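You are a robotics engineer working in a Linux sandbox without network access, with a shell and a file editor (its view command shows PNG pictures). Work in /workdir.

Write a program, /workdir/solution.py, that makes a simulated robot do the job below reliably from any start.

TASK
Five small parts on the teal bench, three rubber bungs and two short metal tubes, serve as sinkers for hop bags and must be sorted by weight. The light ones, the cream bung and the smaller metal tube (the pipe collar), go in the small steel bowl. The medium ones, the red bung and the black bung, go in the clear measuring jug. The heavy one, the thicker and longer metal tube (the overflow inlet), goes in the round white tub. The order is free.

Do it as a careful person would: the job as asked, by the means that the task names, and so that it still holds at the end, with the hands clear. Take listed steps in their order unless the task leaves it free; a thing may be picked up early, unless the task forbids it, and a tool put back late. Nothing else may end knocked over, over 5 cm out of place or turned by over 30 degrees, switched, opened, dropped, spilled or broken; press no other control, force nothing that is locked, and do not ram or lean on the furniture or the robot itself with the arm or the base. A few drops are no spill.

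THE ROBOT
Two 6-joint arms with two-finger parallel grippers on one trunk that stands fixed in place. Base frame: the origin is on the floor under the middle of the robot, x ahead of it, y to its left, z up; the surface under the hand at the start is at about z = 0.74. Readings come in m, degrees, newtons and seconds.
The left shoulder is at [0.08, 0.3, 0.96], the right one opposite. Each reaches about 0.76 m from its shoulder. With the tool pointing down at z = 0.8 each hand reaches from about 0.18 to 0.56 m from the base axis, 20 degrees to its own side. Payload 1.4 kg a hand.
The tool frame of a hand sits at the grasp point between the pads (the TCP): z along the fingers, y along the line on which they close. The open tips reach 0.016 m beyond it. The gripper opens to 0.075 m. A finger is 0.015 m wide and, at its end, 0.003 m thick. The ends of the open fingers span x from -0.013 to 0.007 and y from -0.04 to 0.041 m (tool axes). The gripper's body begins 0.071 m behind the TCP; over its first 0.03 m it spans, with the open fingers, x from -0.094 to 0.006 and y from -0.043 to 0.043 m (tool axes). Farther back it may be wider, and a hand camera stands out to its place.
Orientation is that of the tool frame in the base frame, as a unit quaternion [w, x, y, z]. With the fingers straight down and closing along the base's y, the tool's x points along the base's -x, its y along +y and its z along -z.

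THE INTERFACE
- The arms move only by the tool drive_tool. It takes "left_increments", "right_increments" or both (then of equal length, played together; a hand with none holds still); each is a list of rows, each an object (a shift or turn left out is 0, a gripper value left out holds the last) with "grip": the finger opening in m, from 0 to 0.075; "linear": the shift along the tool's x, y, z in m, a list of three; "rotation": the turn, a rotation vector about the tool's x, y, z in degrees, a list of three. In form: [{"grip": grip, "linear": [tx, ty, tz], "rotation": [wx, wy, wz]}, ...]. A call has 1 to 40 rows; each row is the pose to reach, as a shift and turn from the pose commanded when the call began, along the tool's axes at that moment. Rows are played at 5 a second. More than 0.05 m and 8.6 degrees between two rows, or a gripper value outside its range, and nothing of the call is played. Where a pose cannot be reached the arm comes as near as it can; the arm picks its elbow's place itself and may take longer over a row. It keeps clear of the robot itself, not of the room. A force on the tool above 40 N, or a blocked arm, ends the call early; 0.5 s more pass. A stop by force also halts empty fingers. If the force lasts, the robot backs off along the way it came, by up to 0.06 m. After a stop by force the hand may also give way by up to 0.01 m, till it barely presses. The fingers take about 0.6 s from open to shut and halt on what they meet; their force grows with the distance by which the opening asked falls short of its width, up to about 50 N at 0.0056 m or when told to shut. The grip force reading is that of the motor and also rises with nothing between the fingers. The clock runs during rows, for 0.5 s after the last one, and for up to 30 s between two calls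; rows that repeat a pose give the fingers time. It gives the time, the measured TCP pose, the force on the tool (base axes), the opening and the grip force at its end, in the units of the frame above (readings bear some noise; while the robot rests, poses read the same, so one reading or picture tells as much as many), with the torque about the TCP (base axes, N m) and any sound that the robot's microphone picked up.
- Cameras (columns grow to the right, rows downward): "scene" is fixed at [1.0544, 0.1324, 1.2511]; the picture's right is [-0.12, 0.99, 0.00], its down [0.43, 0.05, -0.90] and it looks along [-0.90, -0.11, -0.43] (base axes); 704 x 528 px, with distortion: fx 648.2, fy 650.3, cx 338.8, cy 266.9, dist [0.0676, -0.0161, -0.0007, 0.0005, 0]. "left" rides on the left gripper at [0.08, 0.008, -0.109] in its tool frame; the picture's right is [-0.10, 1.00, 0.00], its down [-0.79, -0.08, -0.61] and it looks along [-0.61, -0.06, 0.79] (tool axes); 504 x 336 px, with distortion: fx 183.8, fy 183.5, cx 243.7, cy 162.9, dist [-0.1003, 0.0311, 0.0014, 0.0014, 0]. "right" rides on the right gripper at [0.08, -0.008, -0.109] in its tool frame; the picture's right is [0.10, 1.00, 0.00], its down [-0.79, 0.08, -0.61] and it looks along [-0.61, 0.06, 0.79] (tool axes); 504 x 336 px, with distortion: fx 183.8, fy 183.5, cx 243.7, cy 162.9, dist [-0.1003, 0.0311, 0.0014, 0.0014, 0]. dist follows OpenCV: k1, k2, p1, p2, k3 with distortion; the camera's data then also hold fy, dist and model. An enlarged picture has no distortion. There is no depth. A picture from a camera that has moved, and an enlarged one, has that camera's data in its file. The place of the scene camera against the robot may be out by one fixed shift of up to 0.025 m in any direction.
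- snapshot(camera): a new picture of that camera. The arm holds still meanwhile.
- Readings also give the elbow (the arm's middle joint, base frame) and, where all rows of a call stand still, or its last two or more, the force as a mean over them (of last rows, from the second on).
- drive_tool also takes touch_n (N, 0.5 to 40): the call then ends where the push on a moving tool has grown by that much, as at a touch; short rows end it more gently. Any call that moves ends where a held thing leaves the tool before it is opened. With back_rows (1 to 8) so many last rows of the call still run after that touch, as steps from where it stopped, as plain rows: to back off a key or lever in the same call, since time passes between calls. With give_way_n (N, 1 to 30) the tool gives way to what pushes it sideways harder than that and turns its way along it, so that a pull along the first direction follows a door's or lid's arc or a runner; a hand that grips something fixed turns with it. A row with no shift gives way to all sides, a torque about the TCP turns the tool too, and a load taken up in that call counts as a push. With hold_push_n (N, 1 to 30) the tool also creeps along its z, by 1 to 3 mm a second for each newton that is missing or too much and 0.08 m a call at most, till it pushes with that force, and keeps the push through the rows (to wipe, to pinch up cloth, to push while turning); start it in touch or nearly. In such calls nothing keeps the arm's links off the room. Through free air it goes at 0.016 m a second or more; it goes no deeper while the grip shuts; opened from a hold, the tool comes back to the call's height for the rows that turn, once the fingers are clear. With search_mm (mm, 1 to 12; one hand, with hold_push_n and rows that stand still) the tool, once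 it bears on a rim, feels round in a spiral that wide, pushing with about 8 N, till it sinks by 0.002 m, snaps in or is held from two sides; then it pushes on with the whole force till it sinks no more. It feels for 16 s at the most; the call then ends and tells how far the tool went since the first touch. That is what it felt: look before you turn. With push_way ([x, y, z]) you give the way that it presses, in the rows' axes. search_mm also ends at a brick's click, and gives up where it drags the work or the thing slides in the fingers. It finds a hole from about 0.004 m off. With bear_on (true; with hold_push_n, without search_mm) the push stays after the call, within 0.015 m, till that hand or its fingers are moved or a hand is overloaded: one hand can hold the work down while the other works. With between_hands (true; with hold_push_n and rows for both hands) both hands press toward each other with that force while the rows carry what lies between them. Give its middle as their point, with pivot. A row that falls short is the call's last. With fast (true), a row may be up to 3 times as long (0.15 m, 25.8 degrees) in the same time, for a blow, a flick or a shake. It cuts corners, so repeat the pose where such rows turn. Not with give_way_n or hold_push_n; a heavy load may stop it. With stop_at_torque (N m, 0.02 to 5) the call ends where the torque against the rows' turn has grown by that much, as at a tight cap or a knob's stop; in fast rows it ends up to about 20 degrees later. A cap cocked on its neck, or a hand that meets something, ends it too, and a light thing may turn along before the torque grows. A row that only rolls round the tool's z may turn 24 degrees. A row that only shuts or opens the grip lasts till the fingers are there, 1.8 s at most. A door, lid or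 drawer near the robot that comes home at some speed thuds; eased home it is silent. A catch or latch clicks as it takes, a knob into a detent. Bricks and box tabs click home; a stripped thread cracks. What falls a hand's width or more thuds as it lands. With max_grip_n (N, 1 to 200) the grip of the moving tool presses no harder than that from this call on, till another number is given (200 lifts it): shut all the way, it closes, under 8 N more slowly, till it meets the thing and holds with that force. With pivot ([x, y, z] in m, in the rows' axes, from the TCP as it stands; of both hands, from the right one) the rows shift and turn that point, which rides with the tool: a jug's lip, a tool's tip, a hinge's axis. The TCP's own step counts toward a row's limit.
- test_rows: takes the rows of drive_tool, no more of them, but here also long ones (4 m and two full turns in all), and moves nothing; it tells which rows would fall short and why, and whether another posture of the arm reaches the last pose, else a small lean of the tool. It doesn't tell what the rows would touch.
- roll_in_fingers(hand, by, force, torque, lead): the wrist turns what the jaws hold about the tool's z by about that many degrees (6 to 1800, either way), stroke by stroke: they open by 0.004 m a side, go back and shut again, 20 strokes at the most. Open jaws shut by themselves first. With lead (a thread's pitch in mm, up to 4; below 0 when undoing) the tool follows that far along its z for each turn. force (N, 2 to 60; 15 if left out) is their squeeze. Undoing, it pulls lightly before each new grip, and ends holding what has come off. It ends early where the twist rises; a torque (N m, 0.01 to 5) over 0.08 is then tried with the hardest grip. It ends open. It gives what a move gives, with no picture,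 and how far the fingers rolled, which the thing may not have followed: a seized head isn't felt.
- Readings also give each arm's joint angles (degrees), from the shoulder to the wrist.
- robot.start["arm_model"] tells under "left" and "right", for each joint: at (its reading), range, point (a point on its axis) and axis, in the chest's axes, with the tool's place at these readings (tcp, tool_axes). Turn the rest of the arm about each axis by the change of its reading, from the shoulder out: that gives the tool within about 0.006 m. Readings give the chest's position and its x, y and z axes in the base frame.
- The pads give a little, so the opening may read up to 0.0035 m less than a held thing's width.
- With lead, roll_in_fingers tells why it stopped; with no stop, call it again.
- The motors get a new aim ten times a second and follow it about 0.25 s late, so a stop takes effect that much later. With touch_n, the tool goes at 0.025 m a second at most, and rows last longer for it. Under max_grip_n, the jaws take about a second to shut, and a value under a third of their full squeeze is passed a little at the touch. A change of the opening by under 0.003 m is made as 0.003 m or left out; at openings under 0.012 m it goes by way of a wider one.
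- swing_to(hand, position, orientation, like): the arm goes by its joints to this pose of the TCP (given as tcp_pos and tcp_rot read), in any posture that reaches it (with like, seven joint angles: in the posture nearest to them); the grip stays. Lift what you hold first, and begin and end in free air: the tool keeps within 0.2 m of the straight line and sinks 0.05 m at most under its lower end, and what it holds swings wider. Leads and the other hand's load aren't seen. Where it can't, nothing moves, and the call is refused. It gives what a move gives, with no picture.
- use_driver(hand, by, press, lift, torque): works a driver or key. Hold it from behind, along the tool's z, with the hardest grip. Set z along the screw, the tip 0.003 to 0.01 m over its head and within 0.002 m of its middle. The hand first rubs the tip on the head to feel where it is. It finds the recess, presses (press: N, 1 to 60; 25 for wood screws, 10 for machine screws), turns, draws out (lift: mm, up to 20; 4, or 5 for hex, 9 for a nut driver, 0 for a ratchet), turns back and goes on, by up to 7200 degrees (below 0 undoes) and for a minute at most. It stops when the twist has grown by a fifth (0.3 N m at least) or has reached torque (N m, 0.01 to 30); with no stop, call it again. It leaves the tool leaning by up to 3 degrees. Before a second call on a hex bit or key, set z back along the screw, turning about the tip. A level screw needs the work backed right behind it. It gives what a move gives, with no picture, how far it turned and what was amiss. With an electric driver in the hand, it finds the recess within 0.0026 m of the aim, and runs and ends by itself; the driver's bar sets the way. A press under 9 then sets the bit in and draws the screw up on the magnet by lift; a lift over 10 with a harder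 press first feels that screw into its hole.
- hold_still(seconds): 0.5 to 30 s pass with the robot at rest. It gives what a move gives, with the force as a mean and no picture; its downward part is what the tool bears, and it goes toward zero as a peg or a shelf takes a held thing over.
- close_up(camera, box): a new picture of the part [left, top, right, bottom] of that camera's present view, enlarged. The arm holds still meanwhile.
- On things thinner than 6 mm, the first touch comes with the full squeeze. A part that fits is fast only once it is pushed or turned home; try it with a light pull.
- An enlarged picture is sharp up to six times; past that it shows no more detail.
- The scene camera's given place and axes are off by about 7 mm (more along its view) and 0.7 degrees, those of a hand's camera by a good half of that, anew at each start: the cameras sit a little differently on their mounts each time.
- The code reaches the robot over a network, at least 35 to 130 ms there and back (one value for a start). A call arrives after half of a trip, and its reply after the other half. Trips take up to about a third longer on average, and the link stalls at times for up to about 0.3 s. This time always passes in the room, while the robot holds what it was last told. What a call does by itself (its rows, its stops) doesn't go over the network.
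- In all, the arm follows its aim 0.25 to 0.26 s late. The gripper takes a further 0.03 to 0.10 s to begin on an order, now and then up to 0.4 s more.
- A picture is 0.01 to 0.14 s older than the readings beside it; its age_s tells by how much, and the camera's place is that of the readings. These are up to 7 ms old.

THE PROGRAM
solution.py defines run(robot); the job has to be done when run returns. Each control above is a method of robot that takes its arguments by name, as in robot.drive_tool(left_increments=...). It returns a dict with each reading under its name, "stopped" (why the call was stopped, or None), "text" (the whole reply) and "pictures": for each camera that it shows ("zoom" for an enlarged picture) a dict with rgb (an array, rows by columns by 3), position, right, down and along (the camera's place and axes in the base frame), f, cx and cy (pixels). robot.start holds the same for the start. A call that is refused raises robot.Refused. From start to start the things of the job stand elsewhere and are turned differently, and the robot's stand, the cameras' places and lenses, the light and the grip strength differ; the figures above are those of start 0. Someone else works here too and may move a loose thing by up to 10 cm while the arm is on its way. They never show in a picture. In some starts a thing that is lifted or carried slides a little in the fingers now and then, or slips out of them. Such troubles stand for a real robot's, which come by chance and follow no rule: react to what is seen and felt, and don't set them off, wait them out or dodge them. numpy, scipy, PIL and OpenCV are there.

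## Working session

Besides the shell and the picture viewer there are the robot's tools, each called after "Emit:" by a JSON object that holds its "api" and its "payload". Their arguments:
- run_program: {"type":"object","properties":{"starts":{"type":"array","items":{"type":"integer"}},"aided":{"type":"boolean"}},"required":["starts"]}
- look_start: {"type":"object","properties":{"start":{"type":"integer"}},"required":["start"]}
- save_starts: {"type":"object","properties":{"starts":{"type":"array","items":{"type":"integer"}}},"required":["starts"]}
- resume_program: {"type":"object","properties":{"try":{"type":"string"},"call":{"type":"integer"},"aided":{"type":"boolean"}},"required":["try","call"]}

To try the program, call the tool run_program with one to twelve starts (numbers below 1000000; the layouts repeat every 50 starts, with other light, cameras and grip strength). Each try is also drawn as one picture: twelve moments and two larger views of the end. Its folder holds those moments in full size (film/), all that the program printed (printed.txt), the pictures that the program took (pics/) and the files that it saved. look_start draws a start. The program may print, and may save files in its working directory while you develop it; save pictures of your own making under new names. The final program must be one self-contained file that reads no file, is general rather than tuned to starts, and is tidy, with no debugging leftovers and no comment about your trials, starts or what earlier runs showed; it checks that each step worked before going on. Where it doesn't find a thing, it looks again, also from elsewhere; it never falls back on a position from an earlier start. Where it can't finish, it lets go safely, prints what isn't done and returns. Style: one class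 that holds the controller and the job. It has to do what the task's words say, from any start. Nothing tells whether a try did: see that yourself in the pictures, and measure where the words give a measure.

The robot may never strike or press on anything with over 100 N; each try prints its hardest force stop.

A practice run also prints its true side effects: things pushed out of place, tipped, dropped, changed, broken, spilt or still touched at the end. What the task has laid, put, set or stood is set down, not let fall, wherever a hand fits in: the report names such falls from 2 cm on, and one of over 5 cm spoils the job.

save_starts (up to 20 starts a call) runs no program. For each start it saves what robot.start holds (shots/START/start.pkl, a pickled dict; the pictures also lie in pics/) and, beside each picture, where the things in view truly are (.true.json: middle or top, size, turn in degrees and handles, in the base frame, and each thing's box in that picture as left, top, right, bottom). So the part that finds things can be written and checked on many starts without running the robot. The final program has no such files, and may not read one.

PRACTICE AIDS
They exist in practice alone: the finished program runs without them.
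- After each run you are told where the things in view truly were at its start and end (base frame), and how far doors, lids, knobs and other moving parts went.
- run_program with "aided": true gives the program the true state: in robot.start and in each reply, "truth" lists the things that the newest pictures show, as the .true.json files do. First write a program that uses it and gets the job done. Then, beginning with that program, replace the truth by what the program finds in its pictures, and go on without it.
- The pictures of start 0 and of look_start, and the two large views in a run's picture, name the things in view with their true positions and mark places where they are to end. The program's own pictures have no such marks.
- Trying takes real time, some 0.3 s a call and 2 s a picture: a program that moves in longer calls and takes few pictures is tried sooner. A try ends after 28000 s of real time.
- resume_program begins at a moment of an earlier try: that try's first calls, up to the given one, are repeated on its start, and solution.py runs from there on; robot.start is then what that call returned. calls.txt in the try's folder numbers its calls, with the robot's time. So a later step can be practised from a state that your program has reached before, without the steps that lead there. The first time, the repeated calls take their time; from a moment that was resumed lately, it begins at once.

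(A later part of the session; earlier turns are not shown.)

```bash
cd /workdir && cat src/a_head.py
```

```text
"""Sort five small parts into three vessels, guided by the two hand cameras.

The mottled bench top ties all pictures together, which corrects the arms' readings.
Parts and vessels are found and followed by their outlines against the teal bench.
Grasps, releases and paths are chosen on a height map of everything that was found.

A pose is [x, y, z, heading, pitch] in m and degrees: the fingers close level, across
the heading, and lean from straight down toward the heading by the pitch.
A place is [x, y, yaw] of a thing on the bench.
"""
from itertools import combinations, product
from types import SimpleNamespace

import cv2
import numpy as np
from scipy.spatial.transform import Rotation

BENCH = 0.74
WORK_AREA = (0.168, 0.76, -0.58, 0.58)
BETWEEN_ARMS = (0.32, 0.0)

# Every thing is a cut cone. size: radius at the foot, radius at the head, length.
# looks, for shiny things: the same for the piece that doesn't mirror the bench, and that
# piece's rise over the middle. hollow: radii and heights of a vessel's inside.
VESSELS = {
    "steel bowl": dict(size=(0.030, 0.060, 0.046), looks=(0.060, 0.060, 0.002, 0.022),
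                       hollow=((0.030, 0.045, 0.054, 0.058), (0.006, 0.014, 0.030, 0.046)),
                       margin=0.005),
    "measuring jug": dict(size=(0.050, 0.060, 0.145), hollow=((0.047, 0.057), (0.004, 0.145)),
                          margin=0.009),
    "white tub": dict(size=(0.069, 0.077, 0.085), hollow=((0.066, 0.074), (0.004, 0.085)),
                      margin=0.007),
}
HANDLE_REACH, SPOUT_REACH = 0.099, 0.075
UNKNOWN, TEAL, RED, LIGHT, DARK = range(5)
BUNG, TUBE = ("upright", "inverted", "lying"), ("lying",)
PARTS = {
    "cream bung": dict(size=(0.0148, 0.018, 0.028), postures=BUNG, colours=(LIGHT,),
                       goal="steel bowl"),
    "pipe collar": dict(size=(0.0087, 0.0087, 0.045), looks=(0.007, 0.007, 0.045, 0.001),
                        postures=TUBE, colours=(LIGHT, DARK), goal="steel bowl"),
    "overflow inlet": dict(size=(0.013, 0.013, 0.075), looks=(0.0105, 0.0105, 0.075, 0.0015),
                           postures=TUBE, colours=(LIGHT, DARK), goal="white tub"),
    "black bung": dict(size=(0.020, 0.024, 0.028), postures=BUNG, colours=(DARK,),
                       goal="measuring jug"),
    "red bung": dict(size=(0.0175, 0.021, 0.028), postures=BUNG, colours=(RED,),
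                     goal="measuring jug"),
}

# The robot. JOINTS: those of the seven readings that move.
# FINGER: z, rear x, front x and thickness of a finger in the tool frame.
JOINTS = [0, 1, 3, 4, 5, 6]
FINGER = np.array([(-0.066, 0.007, -0.094, 0.024), (-0.052, 0.007, -0.094, 0.024),
                   (-0.036, 0.007, -0.064, 0.016), (-0.018, 0.007, -0.042, 0.010),
                   (0.016, 0.005, -0.008, 0.003)])
WIDE_OPEN = 0.075
PLATFORM_FRONT, PLATFORM_TOP = 0.15, 0.85
# How far an arm may be off: six joint zeros, shift and tilt of its foot, shift and turn
# of its camera. Then how far a single view may be shifted and turned besides.
ERROR_SPREAD = np.r_[np.radians([1, 1, 1, 4, 4, 4]), 0.015, 0.010, 0.008, np.radians([1, 1]),
                     [0.005] * 3, np.radians([0.4] * 3)]
VIEW_SPREAD = np.r_[[0.0007] * 3, np.radians([0.15] * 3)]

# Poses of the left hand; the right hand's are their mirror images.
PARK = (0.29, 0.42, 0.96, -5, 10)
LOOKOUTS = ((0.36, 0.30, 0.95, 0, 0), (0.50, 0.30, 0.97, 15, 27), (0.47, 0.10, 0.97, -30, 30),
            (0.30, 0.02, 0.96, -85, 5), (0.27, 0.06, 0.95, -20, -5), (0.34, 0.20, 0.97, 45, 5))

# The map of the bench's pattern.
CELL, PATCH = 0.002, 14
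MAP = np.stack(np.meshgrid(np.arange(0.1, 0.9, CELL), np.arange(-0.64, 0.64, CELL), BENCH,
                           indexing="ij"), -1)[:, :, 0]

FLOOR_GAP = 0.003       # left between the bench or a vessel's floor and what is lowered
TRAVEL_MARGIN = 0.022   # kept from all things on the way
OVERHEAD = 0.93         # above everything on the bench
GRIP_FORCE = 30
TOUCH_FORCE = 6.5       # upward force that tells that a lowered hand rests on something


# ---------------------------------------------------------------- geometry

def batches(rows, most):
    return np.array_split(rows, (len(rows) - 1) // most + 1)


def unit(vectors):
    return vectors / (np.linalg.norm(vectors, axis=-1, keepdims=True) + 1e-12)


def turn(rotation_vectors):
    return Rotation.from_rotvec(rotation_vectors).as_matrix()


def turn_between(first, second):
    """Rotation vectors, in base axes, that take the first frames to the second."""
    return Rotation.from_matrix(second @ np.swapaxes(first, -1, -2)).as_rotvec()


def cross_matrices(vectors):
    return np.cross(np.eye(3), vectors[:, None, :])


def directions(degrees):
    return np.stack([np.cos(np.radians(degrees)), np.sin(np.radians(degrees))], -1)


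def tool_axes(poses):
    angles = np.c_[poses[:, 3], -poses[:, 4]]
    return Rotation.from_euler("ZY", angles, degrees=True).as_matrix() * [-1, 1, -1]


def polar(arm, point):
    """Distance and bearing of a point from the arm's foot."""
    x, y = np.asarray(point[:2]) - arm.foot[:2]
    return np.hypot(x, y), np.degrees(np.arctan2(y, x))


def forward(arm, joints):
    """Tool places and axes as the robot reads them, and the joints' axes and points."""
    frame = np.tile(np.eye(3), (len(joints), 1, 1))
    shift = np.zeros((len(joints), 3))
    axes, points = [], []
    for i in range(6):
        axes.append(frame @ arm.axis[i])
        points.append(frame @ arm.point[i] + shift)
        frame = frame @ turn(np.outer(joints[:, i] - arm.home[i], arm.axis[i]))
        shift = points[i] - frame @ arm.point[i]
    return frame @ arm.tcp + shift, frame @ arm.tool, np.stack(axes, 1), np.stack(points, 1)


def inverse(arm, places, frames):
    """Joint angles, elbow up, at which the robot reads these tool poses, and the miss."""
    joints = np.tile(arm.home, (len(places), 1))
    bearings = np.arctan2(places[:, 1] - arm.foot[1], places[:, 0] - arm.foot[0])
    joints[:, 0] = bearings * arm.axis[0, 2]
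    for _ in range(25):
        tcp, tool, axes, points = forward(arm, joints)
        error = np.c_[places - tcp, 0.2 * turn_between(tool, frames)]
        miss = np.linalg.norm(error, axis=1)
        if miss.max() < 2e-5:
            break
        slope = np.concatenate([np.cross(axes, tcp[:, None] - points), 0.2 * axes], 2)
        step = np.linalg.solve(slope @ slope.transpose(0, 2, 1) + 1e-4 * np.eye(6),
                               slope @ error[..., None])[..., 0]
        joints += step / np.maximum(1, np.abs(step).max(1, keepdims=True) / 0.4)
        joints[:, 2] = np.maximum(joints[:, 2], np.radians(20))
    return joints, miss


def true_tool(arm, joints, errors):
    """Where the tool really is at these joint readings."""
    tcp, tool = forward(arm, joints + errors[:6])[:2]
    tilt = turn([errors[9], errors[10], 0])
    return (tcp - arm.foot) @ tilt.T + arm.foot + errors[6:9], tilt @ tool


def true_mount(arm, errors):
    """Place and axes of the hand's camera in the tool frame."""
    return arm.mount.place + errors[11:14], turn(errors[14:17]) @ arm.mount.axes


def true_camera(arm, joints, errors):
    tcp, tool = true_tool(arm, joints, errors)
    place, axes = true_mount(arm, errors)
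    return tcp + tool @ place, tool @ axes


def joints_for(arm, poses):
    """Joint readings that truly give these poses, and whether each is in easy reach."""
    tilt = turn([arm.errors[9], arm.errors[10], 0])
    places = (poses[:, :3] - arm.foot - arm.errors[6:9]) @ tilt + arm.foot
    joints, miss = inverse(arm, places, tilt.T @ tool_axes(poses))
    joints -= arm.errors[:6]
    inside = (joints > arm.limits[:, 0]) & (joints < arm.limits[:, 1])
    return joints, inside.all(1) & (miss < 0.001)


def strain(arm, poses):
    """A cost for poses with a straight elbow, at which the arm sways; infinite out of reach."""
    joints, reached = joints_for(arm, poses)
    return np.where(reached, np.maximum(0, 70 - np.degrees(joints[:, 2])) ** 2 / 300, np.inf)


def box_points(x, y, z, spacing=0.011):
    """Points round the edge of a rectangle at one z."""
    xs = np.linspace(*x, int(abs(x[1] - x[0]) / spacing) + 2)
    ys = np.linspace(*y, int(abs(y[1] - y[0]) / spacing) + 2)
    return [(a, b, z) for a, b in product(xs, ys) if a in x or b in y]


def hand_pieces(opening):
    """The hand as convex clouds of points in the tool frame: the fingers, rail and body
    (which its own camera sees), then the wrist and the camera on its stick."""
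    finger = []
    for z in np.linspace(FINGER[0, 0], FINGER[-1, 0], 17):
        rear, front, thickness = (np.interp(z, FINGER[:, 0], FINGER[:, i]) for i in (1, 2, 3))
        finger += box_points((front, rear), (opening / 2, opening / 2 + thickness), z, 0.014)
    finger = np.array(finger)
    rail = [p for z in (-0.060, -0.082) for p in box_points((-0.094, 0.006), (-0.043, 0.043), z)]
    ring = directions(np.arange(0, 360, 30))
    body = [(x - 0.044, y, z) for x, y in 0.029 * ring for z in (-0.082, -0.11, -0.14)]
    wrist = [(x - 0.044, y, z) for x, y in 0.040 * ring for z in (-0.17, -0.20, -0.23)]
    wrist += box_points((-0.145, -0.08), (-0.035, 0.035), -0.135, 0.02)
    camera = [p for z in (-0.104, -0.14) for p in box_points((0.072, 0.106), (-0.022, 0.022), z)]
    camera += box_points((-0.015, 0.07), (-0.012, 0.012), -0.117)
    return [np.array(piece) for piece in (finger, finger * [1, -1, 1], rail, body, wrist, camera)]


def solid(thing, places, posture):
    """Middles and axes (foot to head) of a thing at these places."""
    foot, head, length = thing.size
    if posture == "lying":
        slant = np.arctan2(head - foot, length)
        height = (foot + head) / 2 * np.cos(slant)
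    else:
        slant = np.pi / 2 if posture == "upright" else -np.pi / 2
        height = length / 2
    ones = np.ones(len(places))
    return (np.c_[places[:, :2], (BENCH + height) * ones],
            np.c_[np.cos(slant) * directions(places[:, 2]), np.sin(slant) * ones])


def skin(part):
    """Points on the surface of a part where it now is."""
    (middle,), (axis,) = solid(part, part.place[None], part.posture)
    foot, head, length = part.size
    across = np.r_[directions(part.place[2] + 90), 0]
    ring = directions(np.arange(0, 360, 30)) @ [across, np.cross(axis, across)]
    return np.concatenate([middle + (s - 0.5) * length * axis + (foot + s * (head - foot)) * ring
                           for s in np.linspace(0, 1, 5)])


def tallness(thing):
    return 2 * thing.size[1] if thing.posture == "lying" else thing.size[2]


def gap_to(thing, xy):
    """Level distance of points from a thing's footprint; below zero within a round one."""
    offset = xy - thing.place[:2]
    if thing.posture != "lying":
        return np.hypot(offset[..., 0], offset[..., 1]) - thing.size[1]
    along = np.abs(offset @ directions(thing.place[2])) - thing.size[2] / 2
    across = np.abs(offset @ directions(thing.place[2] + 90)) - thing.size[1]
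    return np.hypot(np.maximum(along, 0), np.maximum(across, 0))


# ---------------------------------------------------------------- pictures

def project(view, points):
    """Pixels of points in a view; what lies behind the camera falls far outside."""
    local = (points - view.place) @ view.axes
    depth = np.maximum(local[..., 2], 1e-4)
    x, y = local[..., 0] / depth, local[..., 1] / depth
    square = np.minimum(x * x + y * y, 4.5)
    k1, k2, p1, p2, k3 = view.distortion
    stretch = 1 + square * (k1 + square * (k2 + square * k3))
    x, y = np.clip(x, -9, 9), np.clip(y, -9, 9)
    return np.stack([x * stretch + 2 * p1 * x * y + p2 * (square + 2 * x * x),
                     y * stretch + 2 * p2 * x * y + p1 * (square + 2 * y * y)],
                    -1) * view.focal + view.centre


def labels_at(view, pixels):
    height, width = view.labels.shape
    columns = np.clip(pixels[..., 0] + 0.5, 0, width - 1).astype(np.intp)
    rows = np.clip(pixels[..., 1] + 0.5, 0, height - 1).astype(np.intp)
    return view.labels[rows, columns]


def sample(image, pixels):
    return cv2.remap(image, pixels.astype(np.float32), None, cv2.INTER_LINEAR)


def channels(rgb):
    """For each pixel: how teal it is, whether it is bluish rather than green, and its green."""
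    smooth = cv2.GaussianBlur(rgb.astype(np.float32), (0, 0), 0.8) + 4
    red, green, blue = np.moveaxis(smooth, 2, 0)
    return np.log((green + blue) / (2 * red)), blue > 0.95 * green, green


def bench_tint(rgb):
    """How teal a camera shows the bench, from a picture that is about half bench."""
    return float(np.percentile(channels(rgb)[0], 75))


def classify(rgb, tint):
    """How teal each pixel is (above zero on the bench), and its colour label."""
    teal, bluish, green = channels(rgb)
    sure = bluish & (teal > tint - 0.3)
    if sure.sum() < 500:
        return teal - tint + 0.33, np.full(teal.shape, UNKNOWN, np.uint8)
    teal -= np.median(teal[sure]) - 0.33
    brightness = green / np.median(green[sure])
    labels = np.where(brightness > 1.4, LIGHT, DARK).astype(np.uint8)
    labels[teal < -0.6] = RED
    # Strong colours bleed over their edges, so next to them the line is drawn half way.
    teal -= np.minimum(0, (cv2.erode(teal, np.ones((7, 7))) + 0.33) / 2)
    labels[bluish & (teal > 0)] = TEAL
    labels[(brightness < 0.5) & (np.abs(teal - 0.05) < 0.2)] = UNKNOWN
    return teal, labels


def draw_pattern(view):
    """Lay the bench's pattern, as this view shows it, out on the map."""
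    bench = cv2.morphologyEx(np.uint8(view.labels == TEAL), cv2.MORPH_OPEN, np.ones((5, 5)))
    bench = cv2.erode(bench, np.ones((7, 7))).astype(np.float32)
    pixels = project(view, MAP)
    sharp = ((MAP - view.place) ** 2).sum(-1) < view.place[2] - BENCH
    view.cover = np.float32(sharp & (sample(bench, pixels) > 0.5))

    def blur(image, width):
        return (cv2.GaussianBlur(image * view.cover, (0, 0), width)
                / (cv2.GaussianBlur(view.cover, (0, 0), width) + 1e-6))

    teal = sample(view.teal, pixels)
    band = (blur(teal, 1) - blur(teal, 6)) * view.cover
    view.pattern = band / (np.sqrt(blur(band * band, 10)) + 0.005)


def match_patterns(first, second, reach, stride):
    """Rays, in each camera's own axes, to spots of the bench that both views show."""
    size = (2 * PATCH + 1,) * 2
    usable = (cv2.blur(first.cover, size) > 0.75) & (cv2.blur(second.cover, size) > 0.6)
    border = PATCH + reach
    inner = slice(border, -border, stride)
    spots = []
    for i, j in border + stride * np.argwhere(usable[inner, inner]):
        patch = first.pattern[i - PATCH:i + PATCH + 1, j - PATCH:j + PATCH + 1]
        field = second.pattern[i - border:i + border + 1, j - border:j + border + 1]
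        fit = cv2.matchTemplate(field, patch, cv2.TM_CCORR_NORMED)
        a, b = np.unravel_index(fit.argmax(), fit.shape)
        if fit[a, b] > 0.55 and 0 < min(a, b) and max(a, b) < 2 * reach:
            fine = [0.5 * (low - high) / (low - 2 * peak + high - 1e-9)
                    for low, peak, high in (fit[a - 1:a + 2, b], fit[a, b - 1:b + 2])]
            shift = (np.array([a, b]) + fine - reach) * CELL
            spots.append((MAP[i, j], MAP[i, j] + np.r_[shift, 0]))
    if len(spots) < 4:
        return None
    spots = np.array(spots)
    return SimpleNamespace(first=first, second=second,
                           rays=unit((spots[:, 0] - first.place) @ first.axes),
                           twins=unit((spots[:, 1] - second.place) @ second.axes))


def match_misfit(match):
    """By what angle the matched rays miss each other on the bench, and the slope of that
    to the shift and turn of both cameras."""
    first, second = match.first, match.second
    rays, twins = match.rays @ first.axes.T, match.twins @ second.axes.T
    sights = rays * (BENCH - first.place[2]) / rays[:, 2:]
    slide = np.eye(3) - rays[:, :, None] * [0, 0, 1] / rays[:, 2:, None]
    back = first.place + sights - second.place
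    seen = unit(back)
    swing = ((np.eye(3) - seen[:, :, None] * seen[:, None, :])
             / np.linalg.norm(back, axis=1)[:, None, None])
    return seen - twins, np.concatenate([swing @ slide, -swing @ slide @ cross_matrices(sights),
                                         -swing, cross_matrices(twins)], 2)


def outline(view, thing, places, posture, count):
    """A thing's outline from the camera, for each place: points on it, their outward
    normals, their shares of its length and the size of a pixel there."""
    middles, axes = solid(thing, places, posture)
    foot, head, length, rise = thing.looks
    middles[:, 2] += rise
    eye = view.place - middles
    height = (eye * axes).sum(1, keepdims=True)
    toward = eye - height * axes
    limit = np.arccos(np.clip((foot + (head - foot) * (height / length + 0.5))
                              / (np.linalg.norm(toward, axis=1, keepdims=True) + 1e-9), -1, 1))
    steps = (np.arange(count) + 0.5) / count
    near, far = limit * (2 * steps - 1), limit + 2 * (np.pi - limit) * steps
    angles = np.stack([np.where(height < -length / 2, far, near),
                       np.where(height > length / 2, far, near),
                       limit + 0 * steps, -limit + 0 * steps], 1)[..., None]
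    along = np.stack([0 * steps, 0 * steps + 1, steps, steps])[..., None]
    toward, axes = unit(toward)[:, None, None], axes[:, None, None]
    spokes = (along - 0.5) * length * axes + (foot + (head - foot) * along) * (
        np.cos(angles) * toward + np.sin(angles) * np.cross(axes, toward))
    sights = spokes - eye[:, None, None]
    distances = np.linalg.norm(sights, axis=-1, keepdims=True)
    normals = np.cross(np.gradient(spokes, axis=2), sights) / distances ** 2
    shares = np.linalg.norm(normals, axis=-1)
    normals *= (np.sign((normals * spokes).sum(-1)) / (shares + 1e-12))[..., None]
    shares[:, 2:] *= ((limit > 0) & (limit < np.pi))[..., None]
    shares /= shares.sum((1, 2), keepdims=True)
    rows = len(places)
    return ((view.place + sights).reshape(rows, -1, 3), normals.reshape(rows, -1, 3),
            shares.reshape(rows, -1), distances.reshape(rows, -1) / view.focal[0])


def evidence(view, thing, places, posture, slack=0.002, count=8):
    """The shares of a thing's outline that a view bears out, belies and shows at all:
    for each place, at the foot, at the head and on both flanks."""
    points, normals, shares, pixel = outline(view, thing, places, posture, count)
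    shares *= pixel < thing.looks[0] / 2.5
    step = normals * (slack + pixel)[..., None]
    inner = labels_at(view, project(view, points - step))
    outer = labels_at(view, project(view, points + step))
    tests = ((inner > TEAL) & (outer == TEAL), inner == TEAL,
             (inner != UNKNOWN) & (outer != UNKNOWN))
    return (shares * tests).reshape(3, -1, 4, count).sum(-1)


def rate(views, thing, places, posture, slack=0.002, count=8):
    """How well the views agree with a thing at each place: 1 at best."""
    borne, belied, shown = sum(evidence(view, thing, places, posture, slack, count)
                               for view in views)
    open_end = ((shown - borne) / (shown + 0.02))[:, :2].max(1) * (posture == "lying")
    return (borne - 1.5 * belied).sum(1) / (shown.sum(1) + 0.2) - 0.25 * open_end


def refine(views, thing, place, posture):
    """Fit a thing's place to the edges between it and the bench."""
    place = place.copy()
    offsets = np.arange(-6, 6.1, 0.5)
    for tolerance in (4, 2, 1, 1):
        normal, pull = np.diag([1e4, 1e4, 10, 2]), np.zeros(4)
        for view in views:
            points, normals, shares, pixel = (
                values[0] for values in outline(view, thing, place[None], posture, 12))
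            spacing = np.clip(pixel, 0.0007, thing.looks[0] / 6)
            pixels = project(view, points[:, None]
                             + normals[:, None] * (spacing[:, None] * offsets)[..., None])
            teal, labels = sample(view.teal, pixels), labels_at(view, pixels)
            edge = ((teal[:, 2:-3] <= 0) & (teal[:, 3:-2] > 0)
                    & (labels[:, :-5] > TEAL) & (labels[:, 5:] == TEAL))
            index = np.where(edge, np.abs(offsets[2:-3] + 0.25), np.inf).argmin(1) + 2
            inner, outer = (teal[np.arange(len(teal)), index + i] for i in (0, 1))
            crossing = np.clip(inner / (inner - outer - 1e-9), 0, 1)
            misfit = spacing * (offsets[index] + 0.5 * crossing)
            spread = 0.5 * pixel + 0.0004
            weight = 12 * shares * edge.any(1) / (spread ** 2 + (misfit / tolerance) ** 2)
            lever = points[:, :2] - place[:2]
            twist = lever[:, 0] * normals[:, 1] - lever[:, 1] * normals[:, 0]
            slope = np.c_[normals[:, :2], twist * (posture == "lying"), pixel]
            normal += slope.T @ (slope * weight[:, None])
            pull += slope.T @ (weight * misfit)
        step = np.linalg.solve(normal, pull)
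        place += [step[0], step[1], np.degrees(step[2])]
    return place


def handle_gaps(views, middle):
    """For each bearing from the jug's middle, in steps of 5 degrees: the angle to the
    nearest bearing at which the views leave room for its handle."""
    bearings = np.arange(0, 360, 5)
    bar = np.array([(0.092, z) for z in np.linspace(0.05, 0.11, 5)] + [(0.078, 0.126)])
    points = np.zeros((len(bearings), len(bar), 3))
    points[..., :2] = middle + directions(bearings)[:, None] * bar[:, :1]
    points[..., 2] = BENCH + bar[:, 1]
    belied = sum((labels_at(view, project(view, points)) == TEAL).mean(1) for view in views)
    possible = bearings[belied < belied.min() + 0.4]
    return np.abs((bearings[:, None] - possible + 180) % 360 - 180).min(1)
```

```bash
cd /workdir && sed -n 1,430p src/b_class.py
```

```text
def camera(arm, place, axes):
    return SimpleNamespace(place=place, axes=axes, **arm.lens)


def camera_axes(picture):
    axes = np.transpose([picture[key] for key in ("right", "down", "along")])
    return Rotation.from_matrix(axes).as_matrix()


def find_tips(arm, views):
    """The fingertips in the tool frame, each with the pixel at which the views show it."""
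    teal = np.percentile([view.teal for view in views], 90, axis=0).astype(np.float32)
    steps = np.arange(-16, 16, 0.25)
    tips, tops = [], []
    for side in (-1, 1):
        tip = np.array([0.004, side * (views[0].opening / 2 + 0.0025), 0.0155])
        guess = project(camera(arm, *true_mount(arm, arm.errors)), tip)
        finger = sample(teal, guess + np.stack(np.meshgrid(steps, steps), -1)) < 0
        top = finger.any(1).argmax()
        if 0 < top < len(steps) - 12 and 0 < finger[top + 12].sum() < 40:
            tips.append((tip, guess + [steps[finger[top + 12]].mean(), steps[top]]))
            tops.append(steps[top])
    return tips if tips and np.ptp(tops) < 3 else []


def hide_hand(view):
    """Mark the hand, what it holds and the picture's border as telling nothing."""
    arm = view.arm
    own = camera(arm, *true_mount(arm, arm.errors))
    hidden = np.zeros_like(view.labels)
    for piece in hand_pieces(view.opening)[:4] + ([arm.load.points] if arm.load else []):
        cv2.fillConvexPoly(hidden, cv2.convexHull(project(own, piece).astype(np.int32)), 1)
    hidden[[0, -1]] = hidden[:, [0, -1]] = 1
    view.labels[cv2.dilate(hidden, np.ones((9, 9))) > 0] = UNKNOWN


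def near_edge(views):
    """The x from which on the views show teal bench."""
    labels = np.array([labels_at(view, project(view, MAP[:, 200:-200])) for view in views])
    teal, shown = (labels == TEAL).sum((0, 2)), (labels != UNKNOWN).sum((0, 2))
    return MAP[np.argmax(teal > 0.5 * shown), 0, 0]


def hide_floor(view, edge):
    """Mark all that is seen short of the bench's near edge as telling nothing."""
    pixels = np.indices(view.labels.shape)[::-1].reshape(2, -1).T
    sights = cv2.undistortPoints(((pixels - view.centre) / view.focal)[:, None], np.eye(3),
                                 np.array(view.distortion))[:, 0]
    inward = np.cross([edge + 0.004, 0, BENCH] - view.place, [0, 1, 0]) @ view.axes
    view.labels[(sights @ inward[:2] + inward[2] < 0).reshape(view.labels.shape)] = UNKNOWN


def arm_misfit(arm, views, errors):
    """How badly these errors of an arm explain its views, in spreads; six per view first."""
    places, axes = true_camera(arm, np.array([view.joints for view in views]), errors)
    strays = np.c_[[view.place for view in views] - places,
                   turn_between(axes, np.array([view.axes for view in views]))]
    own = camera(arm, *true_mount(arm, errors))
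    tips = [project(own, tip) - pixel for tip, pixel in arm.tips]
    home = true_tool(arm, arm.home[None], errors)[0][0] - arm.tcp
    return np.r_[(strays / VIEW_SPREAD).ravel(), np.ravel(tips) / 0.7, home / 0.005,
                 errors / ERROR_SPREAD]


# ---------------------------------------------------------------- the controller

class Sorter:
    """Controls both arms and does the job. A step that fails raises RuntimeError."""

    def __init__(self, robot):
        self.robot = robot
        self.reading = robot.start
        self.arms = [self.new_arm("left", 1), self.new_arm("right", -1)]
        self.vessels = {name: self.new_thing(name, **facts) for name, facts in VESSELS.items()}
        self.parts = [self.new_thing(name, **facts) for name, facts in PARTS.items()]
        self.jug = self.vessels["measuring jug"]
        self.things = sorted([*self.vessels.values(), *self.parts], key=lambda t: -t.size[1])
        self.survey, self.views, self.edge = [], [], None

    def new_arm(self, name, side):
        """An arm's joints, its camera, its errors as far as known and what it holds."""
        model, picture = self.reading["arm_model"][name], self.reading["pictures"][name]
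        chest = np.array(self.reading["chest position"])
        chest_axes = np.array(self.reading["chest axes"])
        points = chest + np.array(model["point"])[JOINTS] @ chest_axes
        limits = np.array(model["range"])[JOINTS] + [6, -6]
        limits[2, 0] = 35
        arm = SimpleNamespace(
            name=name, side=side, home=np.radians(model["at"])[JOINTS], limits=np.radians(limits),
            point=points, foot=points[0], axis=unit(np.array(model["axis"])[JOINTS] @ chest_axes),
            tcp=chest + model["tcp"] @ chest_axes,
            tool=Rotation.from_matrix((model["tool_axes"] @ chest_axes).T).as_matrix(),
            lens=dict(focal=np.array([picture["f"], picture["fy"]]), distortion=picture["dist"],
                      centre=np.array([picture["cx"], picture["cy"]])),
            tint=bench_tint(picture["rgb"]), errors=np.zeros(len(ERROR_SPREAD)), tips=[],
            load=None)
        tcp, tool = self.tool(arm)
        arm.mount = SimpleNamespace(place=(picture["position"] - tcp) @ tool,
                                    axes=tool.T @ camera_axes(picture))
        return arm

    @staticmethod
    def new_thing(name, size, looks=None, postures=("upright",), colours=(), **facts):
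        """A vessel or part. Its state is lost, found (on the bench), held or sorted."""
        return SimpleNamespace(name=name, size=size, looks=looks or (*size, 0), shiny=bool(looks),
                               postures=postures, posture=postures[0], colours=colours,
                               state="lost", place=None, origin=None, views=[], **facts)

    # ------------------------------------------------------------ readings and moves

    def tool(self, arm):
        """The tool's place and axes as the robot reads them."""
        w, x, y, z = self.reading[f"{arm.name}_tcp_rot"]
        return (np.array(self.reading[f"{arm.name}_tcp_pos"]),
                Rotation.from_quat([x, y, z, w]).as_matrix())

    def joints(self, arm):
        tcp, tool = self.tool(arm)
        return inverse(arm, tcp[None], tool[None])[0]

    def pose(self, arm):
        """The hand's true pose."""
        (tcp,), (tool,) = true_tool(arm, self.joints(arm), arm.errors)
        heading = np.degrees(np.arctan2(-tool[0, 1], tool[1, 1]))
        pitch = np.degrees(np.arctan2(tool[:2, 2] @ directions(heading), -tool[2, 2]))
        return np.r_[tcp, heading, pitch]

    def opening(self, arm):
        return self.reading[f"{arm.name}_gripper_width"]

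    def load_middle(self, arm):
        (tcp,), (tool,) = true_tool(arm, self.joints(arm), arm.errors)
        return tcp + tool @ arm.load.points.mean(0)

    def rows(self, arm, joints):
        """Rows from where the tool is read, so that each call makes up for the last one's lag."""
        tcp, tool = self.tool(arm)
        places, frames = forward(arm, joints)[:2]
        turns = np.degrees(turn_between(tool, frames) @ tool)
        return [dict(linear=shift.tolist(), rotation=rotation.tolist())
                for shift, rotation in zip((places - tcp) @ tool, turns)]

    def allowed(self, arm, poses):
        """Whether the arm can go through these poses and stay clear of the robot."""
        joints, reached = joints_for(arm, poses)
        if not reached.all():
            return False
        rows = self.rows(arm, joints[np.linspace(0, len(joints) - 1, 16).astype(int)])
        return "fall short" not in self.robot.test_rows(**{f"{arm.name}_increments": rows})["text"]

    def play(self, arm, rows, **options):
        """One call of the drive, checked for a lost load and for a stop."""
        self.reading = self.robot.drive_tool(**{f"{arm.name}_increments": rows}, **options)
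        if arm.load and self.opening(arm) < arm.load.width / 2:
            part = self.unload(arm, "lost")
            raise RuntimeError(f"the {part.name} slipped out of the fingers")
        if "out of reach" in self.reading["text"]:
            raise RuntimeError(f"the {arm.name} arm fell short")
        if self.reading["stopped"]:
            raise RuntimeError(f"the {arm.name} arm was stopped: {self.reading['stopped']}")

    def drive(self, arm, poses):
        """Go through these poses with a soft start and stop, and slowly with a load."""
        joints = np.r_[self.joints(arm), joints_for(arm, poses)[0]]
        places, frames = forward(arm, joints)[:2]
        shifts = np.linalg.norm(np.diff(places, axis=0), axis=1)
        turns = np.c_[np.linalg.norm(turn_between(frames[:-1], frames[1:]), axis=1),
                      np.abs(np.diff(joints, axis=0))].max(1)
        efforts = np.maximum(shifts / (0.03 if arm.load else 0.04), np.degrees(turns) / 7)
        marks = np.r_[0, np.cumsum(efforts + 1e-6)]
        phases = np.linspace(0, np.pi, int(1.6 * marks[-1]) + 2)[1:]
        stops = marks[-1] * (1 - np.cos(phases)) / 2
        joints = np.transpose([np.interp(stops, marks, column) for column in joints.T])
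        for leg in batches(joints, 35):
            rows = self.rows(arm, leg)
            self.play(arm, rows + rows[-1:])

    def grip(self, arm, opening):
        self.play(arm, [dict(grip=float(opening))] * 3, max_grip_n=GRIP_FORCE)

    def rise(self, arm, least=0.0):
        """Go straight up till the hand and its load are clear of all things."""
        pose = self.pose(arm)
        top = max(self.clear_heights(pose[None], self.bulk(arm))[0], pose[2] + least)
        if top > pose[2] + 0.005:
            column = np.linspace(pose, np.r_[pose[:2], top, pose[3:]], 9)[1:]
            self.drive(arm, np.array([self.within_reach(arm, step) for step in column]))

    def travel(self, arm, goal, cruise=0.0):
        """Go to the goal above all things, and on the way no lower than cruise."""
        self.rise(arm)
        for path in self.routes(arm, goal, cruise):
            if self.allowed(arm, path):
                self.drive(arm, path)
                return
        raise RuntimeError(f"the {arm.name} arm has no clear way")

    def descend(self, arm, goal):
        """Lower straight to the goal in short steps, till it is there or rests on something."""
        for _ in range(int((self.pose(arm)[2] - goal[2]) / 0.008) + 8):
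            pose = self.pose(arm)
            above, beside = pose[2] - goal[2], np.linalg.norm(pose[:2] - goal[:2])
            if abs(above) < 0.0015 and beside < 0.002:
                return
            step = goal.copy()
            step[2] = max(goal[2], pose[2] - (0.012 if beside < 0.004 else 0.004))
            self.drive(arm, step[None])
            if self.reading[f"{arm.name}_force"][2] > TOUCH_FORCE:
                pose = self.pose(arm)
                pose[2] += max(0.002, pose[2] - step[2])
                self.drive(arm, pose[None])
                return

    def park(self, arm):
        goal = np.multiply(PARK, [1, arm.side, 1, arm.side, 1])
        if np.linalg.norm(self.pose(arm)[:3] - goal[:3]) > 0.04:
            self.travel(arm, goal, OVERHEAD)

    def other(self, arm):
        return next(other for other in self.arms if other is not arm)

    # ------------------------------------------------------------ seeing

    def steady_picture(self, arm):
        """A picture of the hand's camera, taken once the arm has stopped swaying."""
        for _ in range(4):
            picture = self.robot.snapshot(camera=arm.name)["pictures"][arm.name]
            tcp, tool = self.tool(arm)
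            if np.linalg.norm(picture["position"] - tcp - tool @ arm.mount.place) < 0.0015:
                break
            self.play(arm, [{}] * 3)
        return picture

    def new_view(self, arm, picture=None):
        """A picture's colour labels, with the true place and axes of its camera."""
        picture = picture or self.steady_picture(arm)
        tool = camera_axes(picture) @ arm.mount.axes.T
        joints = inverse(arm, (picture["position"] - tool @ arm.mount.place)[None], tool[None])[0]
        (place,), (axes,) = true_camera(arm, joints, arm.errors)
        view = camera(arm, place, axes)
        view.arm, view.joints, view.opening = arm, joints[0], self.opening(arm)
        view.teal, view.labels = classify(picture["rgb"], arm.tint)
        return view

    def tie(self, free, pairs, reach, stride):
        """Match pairs of views, and fit the free views' poses and their arms' errors to that."""
        matches = [match for pair in pairs if (match := match_patterns(*pair, reach, stride))]
        arms = [arm for arm in self.arms if any(view.arm is arm for view in free)]
        unknowns = [(arm, len(ERROR_SPREAD)) for arm in arms] + [(view, 6) for view in free]
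        ends = np.cumsum([count for _, count in unknowns])
        columns = {id(item): np.arange(end - count, end)
                   for (item, count), end in zip(unknowns, ends)}
        fixed = ends[-1] + np.arange(6)
        for tolerance in 0.004 * np.maximum(1, reach / 2.0 ** np.arange(1, 7)):
            normal, pull = np.zeros((ends[-1] + 6,) * 2), np.zeros(ends[-1] + 6)
            for match in matches:
                misfit, slope = match_misfit(match)
                weight = tolerance / (tolerance ** 2 + (misfit ** 2).sum(1, keepdims=True))
                slope = (slope * weight[..., None]).reshape(-1, 12)
                both = np.r_[columns.get(id(match.first), fixed),
                             columns.get(id(match.second), fixed)]
                normal[np.ix_(both, both)] += slope.T @ slope
                pull[both] -= slope.T @ (misfit * weight).ravel()
            for arm in arms:
                views = [view for view in self.views + free if view.arm is arm]
                misfit = arm_misfit(arm, views, arm.errors)
                slope = np.zeros((len(misfit), len(pull)))
                for column, nudge in zip(columns[id(arm)], 1e-5 * np.eye(len(ERROR_SPREAD))):
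                    slope[:, column] = (arm_misfit(arm, views, arm.errors + nudge) - misfit) / 1e-5
                for i, view in enumerate(views):
                    slope[6 * i + np.arange(6), columns.get(id(view), fixed)] = 1 / VIEW_SPREAD
                normal += slope.T @ slope
                pull -= slope.T @ misfit
            step = np.linalg.solve(normal[:-6, :-6], pull[:-6])
            for arm in arms:
                arm.errors = arm.errors + step[columns[id(arm)]]
            for view in free:
                shift, rotation = step[columns[id(view)]].reshape(2, 3)
                view.place, view.axes = view.place + shift, turn(rotation) @ view.axes
        for view in free:
            draw_pattern(view)
        return matches

    def calibrate(self):
        """Look the bench over with both hands; learn the arms' errors and find all things."""
        views = [self.new_view(arm, self.robot.start["pictures"][arm.name]) for arm in self.arms]
        for arm in self.arms:
            for lookout in self.lookouts(arm):
                self.attempt(self.travel, arm, lookout)
                views.append(self.new_view(arm))
            self.attempt(self.park, arm)
            arm.tips = find_tips(arm, [view for view in views if view.arm is arm])
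        for view in views:
            draw_pattern(view)
        for reach in (30, 12, 4):
            self.tie(views, combinations(views, 2), reach, 20)
        self.edge = near_edge(views)
        for view in views:
            hide_hand(view)
            hide_floor(view, self.edge)
        self.survey, self.views = views, list(views)
        for thing in self.things:
            thing.views = list(views)
            self.seek(thing)
            if thing.state == "found":
                thing.origin = thing.place[:2].copy()

    @staticmethod
    def lookouts(arm):
        return np.multiply(LOOKOUTS, [1, arm.side, 1, arm.side, 1])

    def look(self, arm):
        """Take a picture, tie it to the earlier ones and bring all things up to date.
        Shiny things seen from low down mirror the bench, so such a view tells nothing of them."""
        view = self.new_view(arm)
        draw_pattern(view)
        partners = sorted(self.views, key=lambda old: -np.vdot(old.cover, view.cover))[:4]
        for reach in (9, 3):
            matches = self.tie([view], [(view, old) for old in partners], reach, 12)
        hide_hand(view)
        hide_floor(view, self.edge)
        if sum(len(match.rays) for match in matches) > 30:
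            self.views.append(view)
            del self.views[len(self.survey):-45]
        for thing in self.things:
            if thing.shiny and view.place[2] < BENCH + 0.085:
                continue
            if thing.state == "found":
                self.follow(thing, view)
            elif thing.state == "lost":
                thing.views = thing.views[-5:] + [view]
                self.seek(thing)
        return view

    def follow(self, thing, view):
        """Check a thing against a new view: it is there still, has been moved or is gone."""
        sight = view.place - np.r_[thing.place[:2], BENCH]
        if unit(sight)[2] < 0.45 and np.linalg.norm(sight) > 0.2:
            return
        borne, belied, _ = evidence(view, thing, thing.place[None], thing.posture).sum((1, 2))
        if belied > 0.15:
            if view is not self.views[-1] and not thing.colours:
                return  # A view with too little bench to be tied can't tell that a vessel left.
            stays = rate([view], thing, thing.place[None], thing.posture)[0]
            score, place, posture = self.search(thing, [view], 0.12)
            moved = np.linalg.norm(place[:2] - thing.place[:2])
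            if score > max(stays + 0.15, min(0.5, 0.25 + 25 * moved)):
                thing.views = [view]
                self.settle(thing, place, posture)
                return
            if belied > borne:
                thing.state, thing.views = "lost", []
                return
        if borne > 0.2:
            thing.views = thing.views[-7:] + [view]
            place = refine(thing.views, thing, thing.place, thing.posture)
            self.settle(thing, place, thing.posture)
            if len(thing.views) < 5:  # So few views leave its posture in doubt.
                self.locate(thing, thing.views, 0.012)

    def seek(self, thing):
        """Search a lost thing's views, round its last place first."""
        if thing.place is not None and self.locate(thing, thing.views, 0.12):
            return
        if len(thing.views) > 2:
            self.locate(thing, thing.views, None)

    def locate(self, thing, views, within, least=0.45):
        """Search these views for a thing, and take its place from them if they show it."""
        score, place, posture = self.search(thing, views, within)
        if score > least:
            thing.views = list(views)
            self.settle(thing, place, posture)
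        return score > least

    def settle(self, thing, place, posture):
        """Note where a thing stands; what is in it goes along."""
        for part in self.parts:
            if part.state == "sorted" and part.goal == thing.name:
                part.place[:2] += place[:2] - thing.place[:2]
        thing.state, thing.place, thing.posture = "found", place, posture
        if thing is self.jug:
            moved = thing.origin is None or np.linalg.norm(place[:2] - thing.origin) > 0.012
            thing.handle = (handle_gaps(thing.views, place[:2]) if moved
                            else handle_gaps(self.survey, thing.origin))

    def search(self, thing, views, within):
        """The best score, place and posture for a thing within a distance of its last place,
        or anywhere."""
        radius = thing.looks[0]
        step = max(0.003, radius / 8)
        x0, x1, y0, y1 = WORK_AREA
        grid = np.moveaxis(np.mgrid[x0:x1:step, y0:y1:step], 0, -1)
        vacant = np.ones(grid.shape[:2], bool)
        if within:
            vacant &= np.linalg.norm(grid - thing.place[:2], axis=-1) < within
        for other in self.things:
            if other is not thing and other.state == "found":
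                vacant &= gap_to(other, grid) > radius / 3
        best = -np.inf, thing.place, thing.posture
        for posture in thing.postures:
            level = solid(thing, np.zeros((1, 3)), posture)[0][0, 2] + thing.looks[3]
            points = np.dstack([grid, np.full(vacant.shape, level)])
            labels = np.array([labels_at(view, project(view, points)) for view in views])
            filled = (labels == TEAL).sum(0) <= 0.25 * (labels > TEAL).sum(0)
            depth = step * cv2.distanceTransform(np.uint8(filled), cv2.DIST_L2, 5)
            votes = np.where(np.isin(labels, thing.colours or (RED, LIGHT, DARK)), 1,
                             -1 * np.isin(labels, (RED, LIGHT))).sum(0)
            likely = vacant & (votes > 0) & (depth > 0.5 * radius) & (depth < 1.4 * radius + step)
            yaws = np.arange(0, 360 if posture != thing.postures[0] else 180, 15)
            yaws = yaws if posture == "lying" else yaws[:1]
            places = np.c_[np.repeat(grid[likely], len(yaws), 0), np.tile(yaws, likely.sum())]
            if not len(places):
                continue
            rough = np.concatenate([rate(views, thing, some, posture, step, 4)
                                    for some in batches(places, 1000)])
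            places = places[np.argsort(-rough)[:300]]
            scores = rate(views, thing, places, posture, step) - self.doubt(thing, places, posture)
            place = refine(views, thing, places[scores.argmax()], posture)
            (score,) = (rate(views, thing, place[None], posture)
                        - self.doubt(thing, place[None], posture))
            if score > best[0]:
                best = score, place, posture
            if score > 0.8 and not within:
                break
        return best

    def doubt(self, thing, places, posture):
        """What speaks against these places: an odd posture, or that the first survey already
```

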